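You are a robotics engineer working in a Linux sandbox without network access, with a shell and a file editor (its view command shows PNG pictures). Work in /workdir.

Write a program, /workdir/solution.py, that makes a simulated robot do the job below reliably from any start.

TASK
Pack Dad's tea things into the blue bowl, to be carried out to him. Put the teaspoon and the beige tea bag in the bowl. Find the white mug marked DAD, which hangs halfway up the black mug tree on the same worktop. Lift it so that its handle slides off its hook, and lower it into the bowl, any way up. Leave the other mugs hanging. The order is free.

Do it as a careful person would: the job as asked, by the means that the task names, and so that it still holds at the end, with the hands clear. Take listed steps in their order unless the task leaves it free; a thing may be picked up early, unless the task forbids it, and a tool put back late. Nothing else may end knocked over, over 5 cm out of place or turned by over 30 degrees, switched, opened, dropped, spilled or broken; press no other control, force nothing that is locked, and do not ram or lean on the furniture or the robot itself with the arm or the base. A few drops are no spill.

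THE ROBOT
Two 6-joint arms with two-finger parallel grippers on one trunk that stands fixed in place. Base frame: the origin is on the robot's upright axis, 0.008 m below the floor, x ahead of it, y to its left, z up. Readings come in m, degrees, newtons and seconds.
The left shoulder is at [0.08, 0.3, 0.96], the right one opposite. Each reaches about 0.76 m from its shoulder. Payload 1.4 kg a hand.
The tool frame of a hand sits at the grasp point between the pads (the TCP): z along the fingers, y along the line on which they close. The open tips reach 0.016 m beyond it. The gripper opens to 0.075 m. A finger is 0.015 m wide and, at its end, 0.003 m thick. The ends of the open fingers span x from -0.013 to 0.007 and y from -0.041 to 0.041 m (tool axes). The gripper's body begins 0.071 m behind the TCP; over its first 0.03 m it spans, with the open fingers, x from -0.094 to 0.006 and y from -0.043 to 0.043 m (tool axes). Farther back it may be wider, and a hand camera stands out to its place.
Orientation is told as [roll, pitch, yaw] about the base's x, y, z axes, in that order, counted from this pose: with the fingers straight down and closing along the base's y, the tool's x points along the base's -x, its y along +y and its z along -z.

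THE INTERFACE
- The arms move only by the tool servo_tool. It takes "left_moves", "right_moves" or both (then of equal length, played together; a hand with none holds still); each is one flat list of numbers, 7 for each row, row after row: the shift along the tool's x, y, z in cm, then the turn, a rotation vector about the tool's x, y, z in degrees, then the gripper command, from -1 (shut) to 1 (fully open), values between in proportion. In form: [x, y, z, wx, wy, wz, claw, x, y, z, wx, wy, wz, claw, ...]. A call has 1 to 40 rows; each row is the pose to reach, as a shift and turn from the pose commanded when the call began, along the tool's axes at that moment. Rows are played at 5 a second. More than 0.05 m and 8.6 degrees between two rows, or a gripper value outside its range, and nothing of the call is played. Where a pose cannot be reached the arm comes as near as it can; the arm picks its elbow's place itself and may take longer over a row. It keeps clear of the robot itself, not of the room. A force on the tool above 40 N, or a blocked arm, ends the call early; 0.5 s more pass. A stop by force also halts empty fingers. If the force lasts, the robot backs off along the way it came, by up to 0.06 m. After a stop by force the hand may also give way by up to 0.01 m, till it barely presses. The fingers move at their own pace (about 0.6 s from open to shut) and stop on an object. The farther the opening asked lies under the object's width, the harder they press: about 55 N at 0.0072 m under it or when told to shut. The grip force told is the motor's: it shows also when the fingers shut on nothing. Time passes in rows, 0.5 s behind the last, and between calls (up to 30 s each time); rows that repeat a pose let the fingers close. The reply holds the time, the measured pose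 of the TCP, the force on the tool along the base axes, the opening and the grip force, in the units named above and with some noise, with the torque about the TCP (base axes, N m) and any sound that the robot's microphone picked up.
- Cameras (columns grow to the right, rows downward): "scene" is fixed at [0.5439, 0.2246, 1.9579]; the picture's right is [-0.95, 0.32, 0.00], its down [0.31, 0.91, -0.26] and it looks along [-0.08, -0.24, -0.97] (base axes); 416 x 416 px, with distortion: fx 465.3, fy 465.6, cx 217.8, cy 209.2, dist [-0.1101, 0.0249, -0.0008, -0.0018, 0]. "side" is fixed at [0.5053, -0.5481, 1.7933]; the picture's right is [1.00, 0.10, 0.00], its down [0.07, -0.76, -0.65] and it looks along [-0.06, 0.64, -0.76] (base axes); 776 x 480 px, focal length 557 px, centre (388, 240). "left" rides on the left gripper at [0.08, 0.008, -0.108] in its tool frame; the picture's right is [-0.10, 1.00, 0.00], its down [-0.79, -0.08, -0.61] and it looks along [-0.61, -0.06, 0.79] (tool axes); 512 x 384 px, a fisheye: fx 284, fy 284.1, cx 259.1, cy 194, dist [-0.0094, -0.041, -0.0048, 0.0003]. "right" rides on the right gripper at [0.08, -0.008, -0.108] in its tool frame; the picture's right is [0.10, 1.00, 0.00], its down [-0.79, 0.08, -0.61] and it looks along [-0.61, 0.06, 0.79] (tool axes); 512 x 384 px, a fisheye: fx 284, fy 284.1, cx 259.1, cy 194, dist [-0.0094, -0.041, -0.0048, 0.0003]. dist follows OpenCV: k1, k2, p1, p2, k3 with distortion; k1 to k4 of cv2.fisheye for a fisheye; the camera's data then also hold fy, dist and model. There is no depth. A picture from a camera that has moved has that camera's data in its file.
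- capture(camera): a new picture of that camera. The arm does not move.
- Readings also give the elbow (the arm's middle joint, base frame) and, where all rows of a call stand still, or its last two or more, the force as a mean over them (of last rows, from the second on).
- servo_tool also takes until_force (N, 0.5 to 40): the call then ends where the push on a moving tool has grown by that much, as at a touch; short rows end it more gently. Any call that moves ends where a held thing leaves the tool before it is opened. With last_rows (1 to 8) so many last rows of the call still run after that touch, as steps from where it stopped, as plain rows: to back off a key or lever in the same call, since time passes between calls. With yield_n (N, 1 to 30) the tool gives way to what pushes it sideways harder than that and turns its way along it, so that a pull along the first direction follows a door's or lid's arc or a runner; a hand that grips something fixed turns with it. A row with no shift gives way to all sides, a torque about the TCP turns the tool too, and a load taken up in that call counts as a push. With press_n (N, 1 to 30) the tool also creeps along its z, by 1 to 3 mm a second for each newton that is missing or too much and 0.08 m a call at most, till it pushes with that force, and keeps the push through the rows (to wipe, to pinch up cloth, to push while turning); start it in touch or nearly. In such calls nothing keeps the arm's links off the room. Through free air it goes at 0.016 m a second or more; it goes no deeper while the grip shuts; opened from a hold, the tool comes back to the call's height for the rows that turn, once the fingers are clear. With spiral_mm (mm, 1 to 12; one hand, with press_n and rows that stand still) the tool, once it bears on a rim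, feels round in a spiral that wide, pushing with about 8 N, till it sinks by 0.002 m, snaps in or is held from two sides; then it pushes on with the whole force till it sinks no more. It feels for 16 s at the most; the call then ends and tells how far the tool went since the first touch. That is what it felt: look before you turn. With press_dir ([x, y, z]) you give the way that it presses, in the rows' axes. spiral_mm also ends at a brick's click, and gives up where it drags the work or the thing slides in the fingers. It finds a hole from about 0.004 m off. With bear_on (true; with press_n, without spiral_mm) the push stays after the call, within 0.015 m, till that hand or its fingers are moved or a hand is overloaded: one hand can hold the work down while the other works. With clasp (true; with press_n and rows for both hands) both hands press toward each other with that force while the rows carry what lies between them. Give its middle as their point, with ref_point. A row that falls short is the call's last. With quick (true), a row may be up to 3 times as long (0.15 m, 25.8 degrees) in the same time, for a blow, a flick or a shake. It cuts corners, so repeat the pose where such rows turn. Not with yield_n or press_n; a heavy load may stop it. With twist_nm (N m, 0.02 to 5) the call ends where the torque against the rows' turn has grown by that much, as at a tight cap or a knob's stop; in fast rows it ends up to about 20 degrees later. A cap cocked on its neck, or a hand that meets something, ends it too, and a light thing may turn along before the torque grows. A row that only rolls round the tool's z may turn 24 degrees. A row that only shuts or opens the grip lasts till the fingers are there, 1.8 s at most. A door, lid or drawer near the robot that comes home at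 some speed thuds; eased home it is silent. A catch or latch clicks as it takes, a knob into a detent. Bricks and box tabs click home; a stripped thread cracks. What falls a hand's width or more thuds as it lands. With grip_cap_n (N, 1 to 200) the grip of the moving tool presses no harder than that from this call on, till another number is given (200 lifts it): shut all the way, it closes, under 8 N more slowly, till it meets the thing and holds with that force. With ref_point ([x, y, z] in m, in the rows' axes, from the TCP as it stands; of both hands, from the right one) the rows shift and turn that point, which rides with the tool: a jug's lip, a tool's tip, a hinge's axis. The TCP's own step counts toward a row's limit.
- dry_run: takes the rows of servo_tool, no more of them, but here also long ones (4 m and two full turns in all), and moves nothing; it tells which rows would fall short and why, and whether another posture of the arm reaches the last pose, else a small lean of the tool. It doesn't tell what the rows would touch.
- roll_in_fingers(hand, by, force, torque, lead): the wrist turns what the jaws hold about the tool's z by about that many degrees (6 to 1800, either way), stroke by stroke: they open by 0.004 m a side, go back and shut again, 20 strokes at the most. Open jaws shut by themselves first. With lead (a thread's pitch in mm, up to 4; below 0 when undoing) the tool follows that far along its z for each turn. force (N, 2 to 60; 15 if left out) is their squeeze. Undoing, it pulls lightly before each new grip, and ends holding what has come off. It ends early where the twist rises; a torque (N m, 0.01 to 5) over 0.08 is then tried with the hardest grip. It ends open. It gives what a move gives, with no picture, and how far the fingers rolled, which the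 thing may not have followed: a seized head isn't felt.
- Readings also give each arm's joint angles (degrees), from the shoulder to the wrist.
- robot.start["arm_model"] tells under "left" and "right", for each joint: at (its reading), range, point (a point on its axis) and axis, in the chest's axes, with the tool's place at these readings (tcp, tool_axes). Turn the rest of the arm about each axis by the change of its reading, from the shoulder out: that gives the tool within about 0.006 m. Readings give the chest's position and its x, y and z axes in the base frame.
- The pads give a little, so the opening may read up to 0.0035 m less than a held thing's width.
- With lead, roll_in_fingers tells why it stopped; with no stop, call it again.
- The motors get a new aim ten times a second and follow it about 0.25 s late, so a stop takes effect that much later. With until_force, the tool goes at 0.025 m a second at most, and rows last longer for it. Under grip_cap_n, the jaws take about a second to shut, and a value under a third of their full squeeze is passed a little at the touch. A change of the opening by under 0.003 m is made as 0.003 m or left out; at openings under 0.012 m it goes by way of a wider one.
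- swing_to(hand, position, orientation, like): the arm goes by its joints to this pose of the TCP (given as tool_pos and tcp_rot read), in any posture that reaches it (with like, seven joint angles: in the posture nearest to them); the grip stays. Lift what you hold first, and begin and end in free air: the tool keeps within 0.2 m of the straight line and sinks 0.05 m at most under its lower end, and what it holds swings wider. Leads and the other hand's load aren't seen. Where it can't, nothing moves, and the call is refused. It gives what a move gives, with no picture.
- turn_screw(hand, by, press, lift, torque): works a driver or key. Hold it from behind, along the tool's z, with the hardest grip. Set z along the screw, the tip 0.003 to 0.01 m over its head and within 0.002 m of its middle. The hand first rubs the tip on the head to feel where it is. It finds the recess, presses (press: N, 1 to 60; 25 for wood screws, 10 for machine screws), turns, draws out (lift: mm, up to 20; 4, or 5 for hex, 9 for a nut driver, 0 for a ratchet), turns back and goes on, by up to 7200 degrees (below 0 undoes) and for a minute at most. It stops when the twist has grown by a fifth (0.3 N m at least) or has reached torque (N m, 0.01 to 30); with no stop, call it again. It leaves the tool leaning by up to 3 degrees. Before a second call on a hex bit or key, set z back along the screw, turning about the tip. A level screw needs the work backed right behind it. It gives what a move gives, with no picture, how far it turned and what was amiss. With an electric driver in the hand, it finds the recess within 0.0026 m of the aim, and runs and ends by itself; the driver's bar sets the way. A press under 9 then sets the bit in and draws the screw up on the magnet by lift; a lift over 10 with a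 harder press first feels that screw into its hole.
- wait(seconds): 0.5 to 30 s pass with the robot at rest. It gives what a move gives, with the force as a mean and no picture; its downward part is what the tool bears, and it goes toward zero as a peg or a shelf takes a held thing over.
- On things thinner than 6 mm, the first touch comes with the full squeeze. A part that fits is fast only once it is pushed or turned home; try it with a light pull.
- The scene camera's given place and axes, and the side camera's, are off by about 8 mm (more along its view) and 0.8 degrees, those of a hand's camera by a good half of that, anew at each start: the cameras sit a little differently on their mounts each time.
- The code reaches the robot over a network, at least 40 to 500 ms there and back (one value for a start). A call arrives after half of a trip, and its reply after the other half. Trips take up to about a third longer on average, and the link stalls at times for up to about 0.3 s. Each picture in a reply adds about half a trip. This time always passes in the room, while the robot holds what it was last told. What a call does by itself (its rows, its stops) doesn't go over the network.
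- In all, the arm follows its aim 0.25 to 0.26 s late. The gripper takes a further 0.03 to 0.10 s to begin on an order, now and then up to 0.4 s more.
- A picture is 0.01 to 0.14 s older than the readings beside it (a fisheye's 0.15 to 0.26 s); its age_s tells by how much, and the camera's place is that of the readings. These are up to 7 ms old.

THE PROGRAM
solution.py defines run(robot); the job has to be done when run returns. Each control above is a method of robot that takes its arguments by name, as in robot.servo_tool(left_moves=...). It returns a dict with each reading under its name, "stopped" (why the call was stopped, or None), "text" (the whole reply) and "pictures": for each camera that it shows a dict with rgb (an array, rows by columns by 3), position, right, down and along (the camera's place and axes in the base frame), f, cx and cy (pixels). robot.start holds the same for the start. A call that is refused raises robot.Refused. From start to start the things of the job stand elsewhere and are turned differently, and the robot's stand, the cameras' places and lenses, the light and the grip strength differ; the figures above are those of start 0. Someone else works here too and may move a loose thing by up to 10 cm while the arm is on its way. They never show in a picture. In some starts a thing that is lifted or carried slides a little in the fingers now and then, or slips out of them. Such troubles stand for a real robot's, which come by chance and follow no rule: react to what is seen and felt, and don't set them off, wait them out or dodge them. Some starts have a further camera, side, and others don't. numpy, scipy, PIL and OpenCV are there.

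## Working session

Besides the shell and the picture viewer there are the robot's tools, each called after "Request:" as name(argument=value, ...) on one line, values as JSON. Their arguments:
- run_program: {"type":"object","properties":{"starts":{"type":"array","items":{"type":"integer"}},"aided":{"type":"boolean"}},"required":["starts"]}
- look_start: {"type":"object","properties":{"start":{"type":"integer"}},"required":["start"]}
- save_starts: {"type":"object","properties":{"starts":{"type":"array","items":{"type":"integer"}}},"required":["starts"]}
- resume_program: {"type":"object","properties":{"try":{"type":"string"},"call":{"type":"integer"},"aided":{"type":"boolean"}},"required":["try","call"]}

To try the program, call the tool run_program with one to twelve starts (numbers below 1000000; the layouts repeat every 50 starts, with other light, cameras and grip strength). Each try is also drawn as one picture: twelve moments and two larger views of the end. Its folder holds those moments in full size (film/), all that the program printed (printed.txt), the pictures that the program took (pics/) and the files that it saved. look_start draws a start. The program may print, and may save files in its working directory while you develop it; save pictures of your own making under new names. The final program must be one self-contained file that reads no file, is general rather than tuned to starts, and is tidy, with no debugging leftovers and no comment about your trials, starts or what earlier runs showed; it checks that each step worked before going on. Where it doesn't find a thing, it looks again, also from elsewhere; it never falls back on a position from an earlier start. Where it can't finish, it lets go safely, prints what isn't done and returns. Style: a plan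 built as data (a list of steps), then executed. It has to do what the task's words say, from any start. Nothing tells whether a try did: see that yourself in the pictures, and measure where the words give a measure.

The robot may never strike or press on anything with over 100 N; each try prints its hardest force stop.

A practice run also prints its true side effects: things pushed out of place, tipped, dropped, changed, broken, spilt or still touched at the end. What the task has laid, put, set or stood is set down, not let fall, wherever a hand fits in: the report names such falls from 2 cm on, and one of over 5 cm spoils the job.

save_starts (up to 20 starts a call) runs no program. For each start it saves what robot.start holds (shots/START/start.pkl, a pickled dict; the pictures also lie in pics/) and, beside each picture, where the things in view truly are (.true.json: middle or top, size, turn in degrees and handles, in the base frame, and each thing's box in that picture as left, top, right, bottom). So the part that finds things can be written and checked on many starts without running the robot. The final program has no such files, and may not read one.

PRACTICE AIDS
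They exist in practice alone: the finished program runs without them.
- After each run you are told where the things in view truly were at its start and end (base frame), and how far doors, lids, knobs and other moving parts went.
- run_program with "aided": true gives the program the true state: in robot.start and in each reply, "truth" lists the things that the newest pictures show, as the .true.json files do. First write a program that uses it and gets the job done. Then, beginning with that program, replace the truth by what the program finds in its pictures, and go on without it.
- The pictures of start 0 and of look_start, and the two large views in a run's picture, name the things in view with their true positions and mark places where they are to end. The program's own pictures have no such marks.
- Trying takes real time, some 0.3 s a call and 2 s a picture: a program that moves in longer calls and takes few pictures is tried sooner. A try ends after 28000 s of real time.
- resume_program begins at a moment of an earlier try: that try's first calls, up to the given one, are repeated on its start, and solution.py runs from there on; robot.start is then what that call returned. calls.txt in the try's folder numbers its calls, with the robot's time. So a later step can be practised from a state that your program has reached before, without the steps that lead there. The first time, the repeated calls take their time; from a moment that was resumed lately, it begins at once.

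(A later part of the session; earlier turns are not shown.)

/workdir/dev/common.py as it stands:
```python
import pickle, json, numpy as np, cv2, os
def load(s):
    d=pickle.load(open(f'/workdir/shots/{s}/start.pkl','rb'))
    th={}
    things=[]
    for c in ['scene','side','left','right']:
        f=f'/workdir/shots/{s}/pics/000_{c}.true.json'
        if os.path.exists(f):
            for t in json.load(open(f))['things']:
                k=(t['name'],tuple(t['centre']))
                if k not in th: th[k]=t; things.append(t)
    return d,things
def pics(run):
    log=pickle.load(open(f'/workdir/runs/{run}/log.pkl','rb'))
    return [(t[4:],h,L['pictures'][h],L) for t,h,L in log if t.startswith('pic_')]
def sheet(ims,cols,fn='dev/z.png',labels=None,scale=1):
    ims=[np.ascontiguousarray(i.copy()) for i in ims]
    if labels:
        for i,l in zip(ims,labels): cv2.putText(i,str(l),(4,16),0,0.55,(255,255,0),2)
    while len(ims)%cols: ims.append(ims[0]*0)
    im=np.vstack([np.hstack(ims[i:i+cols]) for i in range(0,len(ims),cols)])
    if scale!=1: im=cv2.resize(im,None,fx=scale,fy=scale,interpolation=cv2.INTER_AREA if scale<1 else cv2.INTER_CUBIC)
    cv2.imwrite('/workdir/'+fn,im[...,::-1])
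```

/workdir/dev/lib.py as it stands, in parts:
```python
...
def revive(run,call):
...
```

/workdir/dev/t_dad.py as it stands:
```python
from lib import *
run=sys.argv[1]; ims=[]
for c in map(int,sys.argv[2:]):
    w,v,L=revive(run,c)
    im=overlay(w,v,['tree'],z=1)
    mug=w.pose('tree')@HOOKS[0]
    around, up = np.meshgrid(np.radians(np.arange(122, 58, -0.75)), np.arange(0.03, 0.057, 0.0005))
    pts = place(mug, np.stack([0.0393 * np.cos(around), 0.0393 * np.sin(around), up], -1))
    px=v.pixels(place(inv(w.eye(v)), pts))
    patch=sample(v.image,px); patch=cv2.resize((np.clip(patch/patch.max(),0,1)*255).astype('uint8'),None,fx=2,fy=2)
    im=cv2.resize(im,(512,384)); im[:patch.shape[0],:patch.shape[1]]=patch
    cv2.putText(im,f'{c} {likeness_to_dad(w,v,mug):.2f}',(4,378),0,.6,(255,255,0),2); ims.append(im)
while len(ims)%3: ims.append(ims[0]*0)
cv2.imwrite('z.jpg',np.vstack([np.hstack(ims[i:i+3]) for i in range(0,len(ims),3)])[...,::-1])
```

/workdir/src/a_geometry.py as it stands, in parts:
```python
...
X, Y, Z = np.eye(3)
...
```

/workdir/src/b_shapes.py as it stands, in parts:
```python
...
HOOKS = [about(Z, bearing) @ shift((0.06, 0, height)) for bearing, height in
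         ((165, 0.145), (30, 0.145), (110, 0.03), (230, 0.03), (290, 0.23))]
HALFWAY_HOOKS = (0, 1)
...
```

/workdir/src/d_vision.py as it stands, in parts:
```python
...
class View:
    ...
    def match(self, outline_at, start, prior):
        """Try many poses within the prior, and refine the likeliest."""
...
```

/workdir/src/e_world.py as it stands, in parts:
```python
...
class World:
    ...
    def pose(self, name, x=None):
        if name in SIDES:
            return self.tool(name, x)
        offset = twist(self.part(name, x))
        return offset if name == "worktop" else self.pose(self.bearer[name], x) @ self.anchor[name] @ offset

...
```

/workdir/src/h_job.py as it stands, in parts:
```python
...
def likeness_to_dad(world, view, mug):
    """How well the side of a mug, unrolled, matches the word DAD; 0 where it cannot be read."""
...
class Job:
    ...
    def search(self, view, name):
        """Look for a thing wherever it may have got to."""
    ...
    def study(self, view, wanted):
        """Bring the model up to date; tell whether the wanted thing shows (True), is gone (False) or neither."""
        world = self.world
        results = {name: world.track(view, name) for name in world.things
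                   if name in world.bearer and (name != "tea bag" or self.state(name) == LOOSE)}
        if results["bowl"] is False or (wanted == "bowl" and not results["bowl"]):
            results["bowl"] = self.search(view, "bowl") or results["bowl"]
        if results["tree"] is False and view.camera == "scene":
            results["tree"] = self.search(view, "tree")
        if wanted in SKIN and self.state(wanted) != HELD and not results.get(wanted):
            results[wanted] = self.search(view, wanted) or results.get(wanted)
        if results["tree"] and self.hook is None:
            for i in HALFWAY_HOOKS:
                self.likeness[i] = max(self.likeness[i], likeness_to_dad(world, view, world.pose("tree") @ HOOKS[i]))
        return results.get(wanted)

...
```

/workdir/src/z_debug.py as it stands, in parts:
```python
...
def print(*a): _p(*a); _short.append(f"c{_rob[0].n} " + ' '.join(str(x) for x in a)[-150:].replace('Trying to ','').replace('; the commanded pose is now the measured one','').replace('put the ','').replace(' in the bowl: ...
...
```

View /workdir/dev/z.jpg

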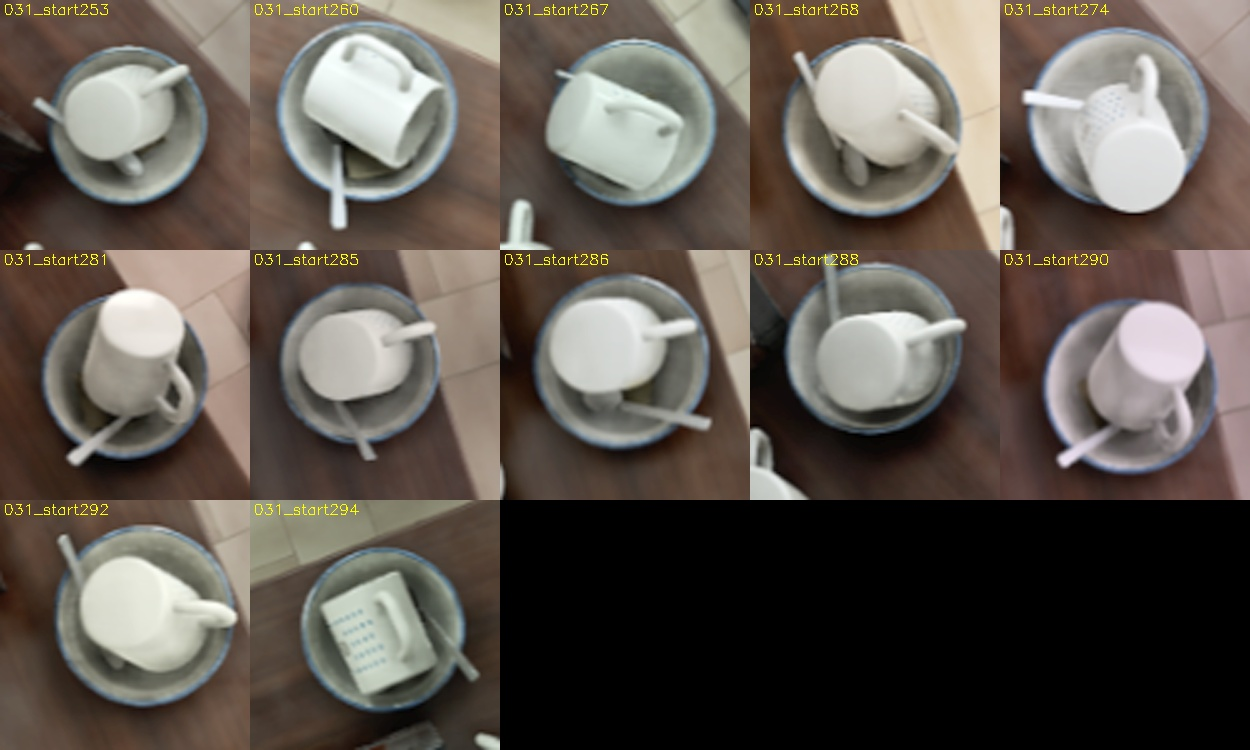

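```bash
cd /workdir/dev && python3 t_dad.py 031_start285 10 85 87 89 92; cat ../src/e_world.py; cat ../src/d_vision.py
```

```text
# ------------------------------------------------------------------------ the model of the room

# support: how much of the outline must lie on edges to follow a thing; proof: what it takes to find it anew.
Thing = namedtuple("Thing", "outline distance support proof height")
FLAT = ("tea bag", "teaspoon")
NOMINAL_WORKTOP = 0.91
JOINT_ERRORS = np.diag(np.array([1.2, 2, 2.5, 2.5, 3, 3.5]) ** 2)
ARM_PLAY = spread(0.0015, 0.3)
FIXED_CAMERA_ERROR = spread((0.008, 0.008, 0.014), 0.8)
MOUNT_ERROR = spread((0.005, 0.005, 0.008), 0.4)
ON_WORKTOP = spread((0.02, 0.02, 0.0004), (0.3, 0.3, 12))
IN_BOWL = spread((0.012, 0.012, 0.006), 12)
SHAPE_ERROR = spread(0.0005, 0.5)


def anywhere(poses):
    return np.ones(poses.shape[:-2])


class World:
    """A Kalman filter over the things' poses and the errors of arms and cameras."""

    def __init__(self, start):
        self.hooks = list(HOOKS)
        self.things = {
            "bowl": Thing(bowl_outline, bowl_distance, 0.5, 0.22, BOWL_HEIGHT),
            "tree": Thing(lambda eye: tree_outline(eye, self.hooks), lambda points: tree_distance(points, self.hooks),
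                          0.4, 0.1, 0.18),
            "room": Thing(room_outline, room_distance, 0.5, 0.15, 0),
            "mug": Thing(mug_outline, mug_distance, 0.45, 0.35, MUG_RADIUS),
            "tea bag": Thing(bag_outline, bag_distance, 0.7, 0.5, 0.005),
            "teaspoon": Thing(spoon_outline, spoon_distance, 0.6, 0.58, 0.004)}
        names = [*self.things, "worktop", "scene", "side", *SIDES, *(side + " play" for side in SIDES)]
        self.slot = {name: np.arange(6) + 6 * i for i, name in enumerate(names)}
        self.x, self.cov = np.zeros(6 * len(names)), np.zeros((6 * len(names),) * 2)
        self.bearer = {}        # what each known thing rests on: the worktop, a hand or the bowl
        self.anchor = {}        # its pose there
        self.reading, self.width, self.told_mount, self.mount, self.last_look = {}, {}, {}, {}, {}
        self.note(start)
        self.loosen("worktop", spread((0, 0, 0.012), 0))
        self.loosen("scene", FIXED_CAMERA_ERROR)
        self.loosen("side", FIXED_CAMERA_ERROR)
        for side in SIDES:
            self.loosen(side, JOINT_ERRORS)
            self.loosen(side + " play", ARM_PLAY)
            tool = self.last_look[side] = self.reading[side]
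            self.mount[side] = self.told_mount[side] = inv(tool) @ View(side, start["pictures"][side]).told
            self.update(lambda x: (origin(self.tool(side, x)) - origin(tool)) / 0.008)

    # The state

    def note(self, reply):
        for side in SIDES:
            self.reading[side], self.width[side] = read_tool(reply, side), reply[f"{side}_width"]

    def loosen(self, name, covariance, keep=1.0):
        """Add doubt about a part of the state, after fading what was known by the factor keep."""
        i = self.slot[name]
        self.x[i] *= keep
        self.cov[i] *= keep
        self.cov[:, i] *= keep
        self.cov[np.ix_(i, i)] += covariance

    def put(self, name, pose, covariance, bearer="worktop"):
        self.bearer[name] = bearer
        self.anchor[name] = inv(self.pose(bearer)) @ pose
        self.loosen(name, covariance, keep=0)

    def forget(self, name):
        self.bearer.pop(name, None)
        self.anchor.pop(name, None)

    def borne_by(self, bearer):
        return [name for name in self.bearer if self.bearer[name] == bearer]

    def part(self, name, x=None):
        return (self.x if x is None else x)[..., self.slot[name]]

    def height(self):
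        return NOMINAL_WORKTOP + self.part("worktop")[2]

    def pose(self, name, x=None):
        if name in SIDES:
            return self.tool(name, x)
        offset = twist(self.part(name, x))
        return offset if name == "worktop" else self.pose(self.bearer[name], x) @ self.anchor[name] @ offset

    def joints(self, side, x=None):
        return joints_for(side, self.reading[side]) + self.part(side, x)

    def tool(self, side, x=None):
        """Where the tool truly is."""
        return links(side, self.joints(side, x))[-1] @ twist(self.part(side + " play", x))

    def eye(self, view, x=None):
        if view.camera in SIDES:
            return self.tool(view.camera, x) @ self.mount[view.camera]
        return view.told @ twist(self.part(view.camera, x))

    def linearise(self, measure, x):
        values = measure(np.vstack([x, x + 1e-5 * np.eye(len(x))]))
        return values[0], (values[1:] - values[0]).T / 1e-5

    def update(self, misfit):
        """Take in a measurement; misfit(x) is its error in standard deviations."""
        x = self.x
        for _ in range(3):
            error, slopes = self.linearise(misfit, x)
            gain = self.cov @ slopes.T @ inv(slopes @ self.cov @ slopes.T + np.eye(len(error)))
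            x = self.x - gain @ (error + slopes @ (self.x - x))
        cov = self.cov - gain @ slopes @ self.cov
        self.x, self.cov = x, (cov + cov.T) / 2

    def calibrate(self, side, pictures):
        """Find how a camera sits on its hand from the open fingers' outlines; tell whether both were seen."""
        mount = self.told_mount[side]
        outline = moved(inv(mount), fingers_outline(origin(mount)))
        matches = [View(side, picture).match(lambda _: (outline, np.ones(len(outline), bool)), np.eye(4), MOUNT_ERROR)
                   for picture in pictures]
        best = max(matches, key=lambda match: match.support)
        self.mount[side] = mount @ inv(best.pose)
        return best.support > 0.65

    # Distances

    def distance(self, points, skip=()):
        """From points to the nearest thing, piece of furniture or arm that is not named in skip."""
        nearest = np.full(points.shape[:-1], 1.0)
        for name in self.anchor.keys() - set(skip):
            nearest = np.minimum(nearest, self.things[name].distance(place(inv(self.pose(name)), points)))
        if "room" in self.anchor and "worktop" not in skip:
            nearest = np.minimum(nearest, worktop_distance(place(inv(self.pose("room")), points)))
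        for side in SIDES.keys() - set(skip):
            frames = links(side, self.joints(side))
            spine = np.array([origin(f) for f in (*frames[:4], frames[4] @ shift((-0.03, 0, -0.05)))])
            nearest = np.minimum(nearest, to_path(points, spine) - 0.055)
        return nearest

    def in_sight(self, eye, points, skip):
        """Whether nothing lies between each point and the eye."""
        steps = np.r_[0.003:0.12:0.004, 0.12:0.75:0.015]
        rays = eye - points
        probes = points[:, None] + unit(rays)[:, None] * np.minimum(steps, length(rays)[:, None])[..., None]
        below = ["worktop"] if eye[2] > self.height() else []
        return self.distance(probes, {*FLAT, *below, *skip}).min(1) > -0.001

    # Seeing

    def view(self, camera, picture):
        view = View(camera, picture)
        if camera in SIDES:
            view.cover_hand(inv(self.mount[camera]), self.width[camera])
            tool = self.reading[camera] = view.told @ inv(self.told_mount[camera])
            travel = untwist(inv(self.last_look[camera]) @ tool)
            keep = 0.95 * np.exp(-length(travel[:3]) / 0.15 - length(travel[3:]) / 40)
            self.loosen(camera + " play", (1 - keep**2) * ARM_PLAY, keep)
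            self.last_look[camera] = tool
        return view

    def outliner(self, view, name):
        """A function from a thing's pose before the camera to its outline and what shows of it."""
        thing, eye = self.things[name], self.eye(view)

        def outline_at(pose):
            outline = thing.outline(origin(inv(pose)))
            points = place(eye @ pose, outline[:, 0])
            shown = view.shows(place(pose, outline[:, 0]))
            shown[shown] = self.in_sight(origin(eye), points[shown], (name, view.camera))
            return outline, shown
        return outline_at

    def expect(self, view, name):
        """A thing's pose before the camera, and its covariance."""
        pose = inv(self.eye(view)) @ self.pose(name)
        _, slopes = self.linearise(lambda x: untwist(inv(self.eye(view, x) @ pose) @ self.pose(name, x)), self.x)
        return pose, slopes @ self.cov @ slopes.T + SHAPE_ERROR

    def absorb(self, view, name, match):
        values, vectors = np.linalg.eigh(match.information @ inv(np.eye(6) + SHAPE_ERROR @ match.information))
        root = vectors * np.sqrt(np.maximum(values, 0))
        self.update(lambda x: untwist(inv(self.eye(view, x) @ match.pose) @ self.pose(name, x)) @ root)

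    def track(self, view, name):
        """Look for a thing where it should be: True if seen, False if gone, None if in doubt."""
        pose, doubt = self.expect(view, name)
        if name in FLAT and unit(origin(inv(pose)))[2] < 0.17:      # edge-on
            return None
        nudge = spread((0.004, 0.004, 0), (0, 0, 3 * (name != "room")))
        match = view.match(self.outliner(view, name), pose, 2 * doubt + nudge)
        if match.support < self.things[name].support or match.share < 0.25:
            return False if match.share > 0.5 and match.support < 0.7 * self.things[name].support else None
        jump = untwist(inv(pose) @ match.pose)
        if jump @ match.information @ np.linalg.solve(np.eye(6) + doubt @ match.information, jump) > 30:
            if match.support < 0.65 or match.share < 0.5:
                return None
            self.loosen(name, 9 * nudge)
        self.absorb(view, name, match)
        return True

    def sweep(self, view, name, postures, centre, radius, allowed):
        """The likeliest poses for a thing in one of the postures, from the picture laid flat."""
        cell, margin = 0.002, 0.45 if name == "room" else 0.2
        inner, border = int(radius / cell), int(margin / cell)
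        ticks = np.arange(-inner - border, inner + border + 1) * cell
        level = np.r_[centre[:2], self.height() + self.things[name].height]
        eye = self.eye(view)
        plane = place(inv(eye), level + np.stack([*np.meshgrid(ticks, ticks), np.zeros((len(ticks),) * 2)], -1))
        steep = length(plane) < 4 * (eye[2, 3] - level[2])
        colour = self.things[name].outline(Z)[0, 2]
        field = edge_field(sample(view.image, view.pixels(plane)), colour, 1.2) * (view.shows(plane) & steep)[..., None]
        size = 2 * inner + 1
        coarse = np.linspace(-radius, radius, size // 5)
        spots = np.stack([*np.meshgrid(coarse, coarse), np.zeros((len(coarse),) * 2)], -1)
        peaks = []
        for posture in postures:
            pose = shift((*centre[:2], self.height())) @ posture
            outline = sketch(moved(pose, self.things[name].outline(place(inv(pose), origin(eye))[0])))
            rays = np.stack([outline[:, 0], outline[:, 0] + 1e-3 * outline[:, 1]]) - origin(eye)
            flat = (origin(eye) + rays * ((level[2] - eye[2, 3]) / rays[..., 2:]) - level)[..., :2]
            inward = unit(flat[1] - flat[0])[:, ::-1] * (1, -1)
            merit = np.zeros((size, size), np.float32)
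            for (column, row), way in zip(np.round(flat[0] / cell).astype(int) + border, inward.astype(np.float32)):
                if 0 <= min(row, column) and max(row, column) <= 2 * border:
                    patch = field[row:row + size, column:column + size]
                    merit += patch[..., 0] * way[0] + patch[..., 1] * way[1]
            merit *= cv2.resize(allowed(shift(spots) @ pose).astype(np.uint8), merit.shape,
                                interpolation=cv2.INTER_NEAREST)
            for _ in range(3):
                _, top, _, spot = cv2.minMaxLoc(merit)
                if top > 0.12 * len(outline):
                    peaks.append((top / len(outline), shift((*(np.array(spot) - inner) * cell, 0)) @ pose))
                cv2.circle(merit, spot, 12, 0, -1)
        return [pose for _, pose in sorted(peaks, key=lambda peak: -peak[0])[:6]]

    def search(self, view, name, postures, centre, radius, allowed=anywhere, doubt=ON_WORKTOP, bearer="worktop", rigour=1.0):
        """Look for a thing all over an area, and take it into the model if it is there."""
        before = self.bearer.copy(), self.anchor.copy(), self.x.copy(), self.cov.copy()
        found = []
        for pose in self.sweep(view, name, postures, centre, radius, allowed):
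            self.put(name, pose, doubt / 9)
            match = view.refine(self.outliner(view, name), *self.expect(view, name), reaches=(5, 3, 2))
            proof = match.support**2 * match.share
            if match.support >= self.things[name].support and proof > rigour * self.things[name].proof:
                found.append((proof, pose, match))
        self.bearer, self.anchor, self.x, self.cov = before
        if found:
            _, pose, match = max(found, key=lambda entry: entry[0])
            self.put(name, pose, doubt, bearer)
            self.absorb(view, name, match)
        return bool(found)


# ------------------------------------------------------------------------------------ vision

Match = namedtuple("Match", "pose information support share")


def sample(image, pixels):
    flat = pixels.reshape(len(pixels), -1, 2).astype(np.float32)
    values = cv2.remap(image, flat, None, cv2.INTER_LINEAR, borderMode=cv2.BORDER_REPLICATE)
    return values.reshape(pixels.shape[:-1] + image.shape[2:])


def edge_field(image, colour, blur):
    """For each pixel the way towards more of a colour mix, about 1 long on a clear edge."""
    smooth = cv2.GaussianBlur(np.sqrt(image) @ colour.astype(np.float32), (0, 0), blur)
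    slope = np.dstack([cv2.Sobel(smooth, -1, 1, 0), cv2.Sobel(smooth, -1, 0, 1)]) * blur / 8
    return slope / np.sqrt(length(slope)[..., None] ** 2 + 0.05**2)


def sketch(outline):
    """A few samples of an outline, all of one colour mix."""
    outline = outline[(outline[:, 2] == outline[0, 2]).all(1)]
    return outline[::1 + len(outline) // 90]


class View:
    """A picture with its lens. Points are given in the camera's axes."""

    def __init__(self, camera, picture):
        self.camera = camera
        image = cv2.GaussianBlur(picture["rgb"].astype(np.float32), (0, 0), 0.7)
        self.image = image / np.maximum(np.percentile(image, 92, axis=(0, 1)), 20).astype(np.float32)
        self.told = shift(picture["position"])
        axes = np.transpose([picture["right"], picture["down"], picture["along"]])
        self.told[:3, :3] = Rotation.from_matrix(axes).as_matrix()
        self.focal = np.array([picture["f"], picture.get("fy", picture["f"])])
        self.centre = np.array([picture["cx"], picture["cy"]])
        self.distortion = picture.get("dist", np.zeros(5))
        self.fisheye = picture.get("model") == "fisheye"
        self.free = np.zeros(image.shape[:2], np.uint8)
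        self.free[3:-3, 3:-3] = 1
        if self.fisheye:
            rows, columns = np.indices(self.free.shape)
            self.free[np.hypot(columns - self.centre[0], rows - self.centre[1]) > 268] = 0

    def pixels(self, points):
        x, y, z = np.moveaxis(points, -1, 0)
        k = self.distortion
        if self.fisheye:
            r = np.hypot(x, y) + 1e-12
            angle = np.minimum(np.arctan2(r, z), 1.3)
            gain = angle * np.polyval([*k[::-1], 1], angle**2) / r
            return np.stack([x * gain, y * gain], -1) * self.focal + self.centre
        x, y = np.clip([x, y] / np.maximum(z, 1e-3), -1.2, 1.2)
        r2 = x * x + y * y
        gain = np.polyval([k[4], k[1], k[0], 1], r2)
        u = x * gain + 2 * k[2] * x * y + k[3] * (r2 + 2 * x * x)
        v = y * gain + 2 * k[3] * x * y + k[2] * (r2 + 2 * y * y)
        return np.stack([u, v], -1) * self.focal + self.centre

    def shows(self, points):
        column, row = np.moveaxis(np.round(self.pixels(points)).astype(int), -1, 0)
        height, width = self.free.shape
        return self.free[np.clip(row, 0, height - 1), np.clip(column, 0, width - 1)] > 0

    def cover_hand(self, tool, opening):
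        """Leave out the parts of the picture that the hand itself fills."""
        finger = np.array([(0.007, 0, 0.016), (-0.007, 0, 0.014), (0.007, 0.003, 0.016), (0.007, 0.024, -0.048),
                           (0.007, 0.024, -0.07), (0.007, 0, -0.07), (-0.06, 0, -0.06)]) + Y * opening / 2
        for part in (finger, finger * (1, -1, 1), block((-0.094, 0.008), (-0.047, 0.047), (-0.06, -0.1))):
            edge = silhouette(place(tool, part), np.zeros(3))[:, 0]
            polygon = [np.round(self.pixels(edge)).astype(np.int32)]
            cv2.fillPoly(self.free, polygon, 0)
            cv2.polylines(self.free, polygon, True, 0, 7)

    def normals(self, pose, outline):
        """The outline's pixels and their outward directions."""
        pixels = self.pixels(place(pose, outline[:, 0]))
        tangent = unit(self.pixels(place(pose, outline[:, 0] + 1e-4 * outline[:, 1])) - pixels)
        return pixels, tangent[..., ::-1] * (1, -1)

    def edges(self, pixels, normals, colours, reach):
        """How far along each normal the best edge lies, and whether there is one."""
        offsets = np.arange(-reach - 1.5, reach + 1.6, 0.5)
        line = pixels[:, None] + offsets[:, None] * normals[:, None]
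        beside = normals[:, None, ::-1] * (1, -1)
        profile = sum(sample(self.image, line + k * beside) for k in (-1, 0, 1)) / 3
        profile = np.einsum("nki,ni->nk", profile, colours)
        drop = profile[:, :-2] - profile[:, 2:]
        before, here, after = drop[:, :-2], drop[:, 1:-1], drop[:, 2:]
        offsets = offsets[2:-2]
        peak = (here >= before) & (here > after) & (here > 0.018)
        merit = peak * np.sqrt(np.abs(here)) * np.exp(-(offsets / reach) ** 2)
        best = np.arange(len(pixels)), merit.argmax(1)
        bend = np.minimum(before - 2 * here + after, -1e-6)
        return offsets[best[1]] + (peak * 0.25 * (before - after) / bend)[best], peak[best]

    def refine(self, outline_at, start, prior, guess=np.zeros(6), reaches=(8, 5, 3, 2)):
        """Pull a pose onto the picture's edges; outline_at(pose) gives the outline and what shows of it."""
        m, stiffness = guess.copy(), inv(prior)
        nudges = np.r_[[1e-4] * 3, [0.05] * 3]
        for reach in reaches:
            pose = start @ twist(m)
            if reach in (reaches[0], reaches[-1]):
                outline, shown = outline_at(pose)
                outline = outline[shown]
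                if len(outline) < 10:
                    return Match(pose, np.zeros((6, 6)), 0.0, shown.mean())
            pixels, normals = self.normals(pose, outline)
            gaps, found = self.edges(pixels, normals, outline[:, 2], reach)
            nudged = self.pixels(place(start @ twist(m + np.diag(nudges)), outline[:, 0]))
            slopes = np.einsum("kni,ni->nk", nudged - pixels, normals) / nudges
            step, scale = np.zeros(6), max(0.5, reach / 4)
            for _ in range(5):
                weights = found / (1 + ((gaps - slopes @ step) / scale) ** 2) / (1.5 * scale) ** 2
                pull = slopes.T * weights
                step = np.linalg.solve(pull @ slopes + stiffness, pull @ gaps - stiffness @ m)
            m += step
        blur = pull.sum(1)      # blur widens or narrows the whole outline, which tells nothing of its pose
        information = pull @ slopes - np.outer(blur, blur) / (weights.sum() + 0.3**-2)
        support = np.mean(found & (np.abs(gaps - slopes @ step) < 1.2))
        return Match(start @ twist(m), information, support, shown.mean())

    def match(self, outline_at, start, prior):
        """Try many poses within the prior, and refine the likeliest."""
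        outline, shown = outline_at(start)
        if shown.sum() < 10:
            return Match(start, np.zeros((6, 6)), 0.0, shown.mean())
        outline = sketch(outline[shown])
        draws = np.random.default_rng(0).normal(size=(1500, 6))
        guesses = draws @ np.linalg.cholesky(prior).T
        _, normals = self.normals(start, outline)
        pixels = self.pixels(place(start @ twist(guesses), outline[:, 0]))
        merit = -np.einsum("kni,ni->k", sample(edge_field(self.image, outline[0, 2], 2.0), pixels), normals)
        best = Match(start, np.zeros((6, 6)), 0.0, shown.mean())
        for guess in [*guesses[np.argsort(-merit)[:3]], np.zeros(6)]:
            match = self.refine(outline_at, start, prior, guess)
            if match.support * match.share > best.support * best.share:
                best = match
            if best.support > 0.85:
                break
        return best
```

View /workdir/dev/z.jpg

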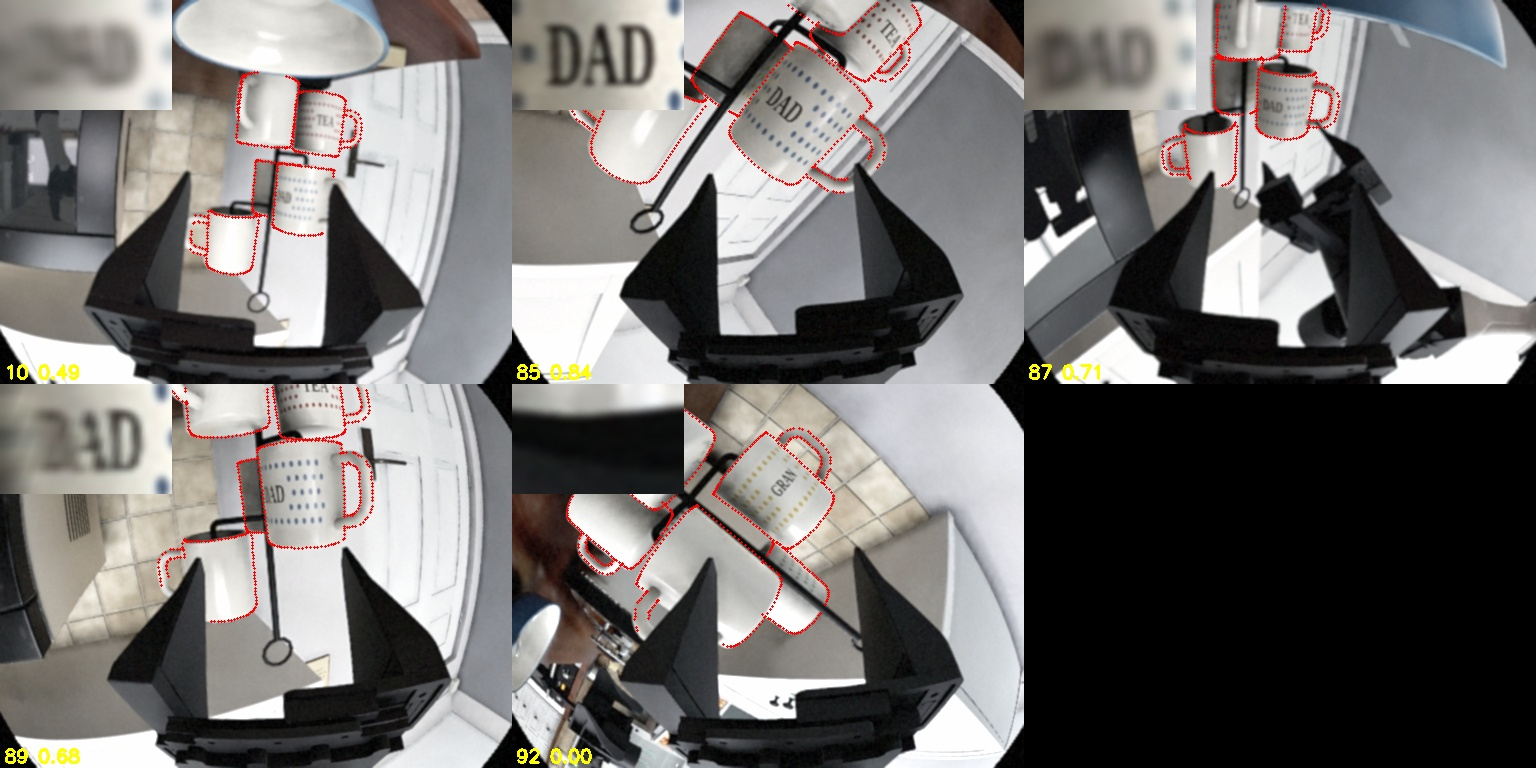

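```bash
cd /workdir/dev && cat > t_dad2.py <<'E'
from lib import *
import re
from multiprocessing import Pool
def one(d):
    run=d.split('/')[-1]; out=[]
    if not os.path.exists(d+'/states.pkl') or not os.path.exists(d+'/log.pkl'): return out
    for l in open(d+'/detail.txt'):
        m=re.match(r'\s+pic\d+ c(\d+) (left|right)',l)
        if not m or 'dad' not in l: continue
        t=re.search(r'tree([+X.])',l); t=t.group(1) if t else '-'
        if t=='+': continue
        try: w,v,L=revive(run,int(m.group(1)))
        except Exception as e: continue
        k=[likeness_to_dad(w,v,w.pose('tree')@HOOKS[i]) for i in HALFWAY_HOOKS]
        if max(k)>0 or t=='X': out.append((run,int(m.group(1)),t,np.round(k,2)))
    return out
with Pool(2) as p:
    for o in p.imap(one,sorted(glob.glob('/workdir/runs/0[23]*'))):
        for r in o: print(*r)
E
time python3 t_dad2.py
```

```text
020_start18 44 . [0.75 0.  ]
020_start23 93 . [0.65 0.  ]
020_start41 10 . [0.24 0.  ]
020_start41 117 X [0. 0.]
021_start21 117 . [0.   0.34]
021_start41 49 . [0.51 0.  ]
021_start41 51 . [0.63 0.  ]
021_start41 53 . [0.66 0.  ]
021_start41 69 . [0.66 0.  ]
022_start117 10 . [0.61 0.  ]
022_start124 53 . [0.78 0.  ]
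022_start124 67 . [0.76 0.  ]
022_start138 107 . [0.76 0.  ]
022_start145 77 . [0.8 0. ]
022_start145 81 . [0.64 0.  ]
023_start128 10 X [0.21 0.  ]
024_start140 10 . [0.43 0.  ]
024_start143 50 . [0.4 0. ]
024_start143 52 . [0.46 0.  ]
024_start143 70 . [0.28 0.  ]
024_start144 10 X [0. 0.]
025_start209 70 . [0.62 0.  ]
025_start214 83 . [0.43 0.  ]
025_start214 86 . [0.78 0.  ]
025_start214 88 . [0.75 0.  ]
025_start214 91 . [0.   0.25]
026_start214 48 . [0.8 0. ]
026_start214 51 . [0.77 0.  ]
027_start233 10 . [0.29 0.  ]
027_start236 104 . [0.78 0.  ]
031_start274 64 . [0.75 0.  ]
031_start274 88 . [0.72 0.  ]
031_start274 90 . [0.69 0.  ]
031_start274 105 . [0.74 0.  ]
031_start285 85 . [0.84 0.  ]
031_start285 87 . [0.71 0.  ]
031_start285 89 . [0.68 0.  ]
real	0m14.510s
user	0m21.004s
sys	0m6.830s
```

```bash
cd /workdir && python3 - <<'E'
p='src/h_job.py'; s=open(p).read()
a='        if results["tree"] and self.hook is None:'
assert s.count(a)==1
open(p,'w').write(s.replace(a,'        if results["tree"] is not False and self.hook is None:'))
E
./mk final && wc -l solution.py && grep -n "pickle\|open(\|imwrite\|truth" solution.py; head -30 solution.py; python3 -m pyflakes solution.py 2>&1 | head
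```

```text
1643 solution.py
"""Pack the tea bag, the teaspoon and the mug marked DAD into the blue bowl.

Things are found by fitting their outlines to the pictures. One Kalman filter holds their poses
together with the height of the worktop and the errors of the arms' joints and of the cameras.
Grips, placings and paths are chosen by reach and by clearance in that model of the room.

Poses are 4 x 4 matrices in the base frame, lengths are in metres and angles in degrees.
"""
from collections import namedtuple
from itertools import product

import cv2
import numpy as np
from scipy.spatial.transform import Rotation

X, Y, Z = np.eye(3)
inv = np.linalg.inv


class Setback(Exception):
    """A step did not work out; it may be tried again."""


# ---------------------------------------------------------------------------------- geometry

def length(v):
    return np.sqrt(np.einsum("...i,...i", v, v))


def unit(v):
python3.13: No module named pyflakes
```

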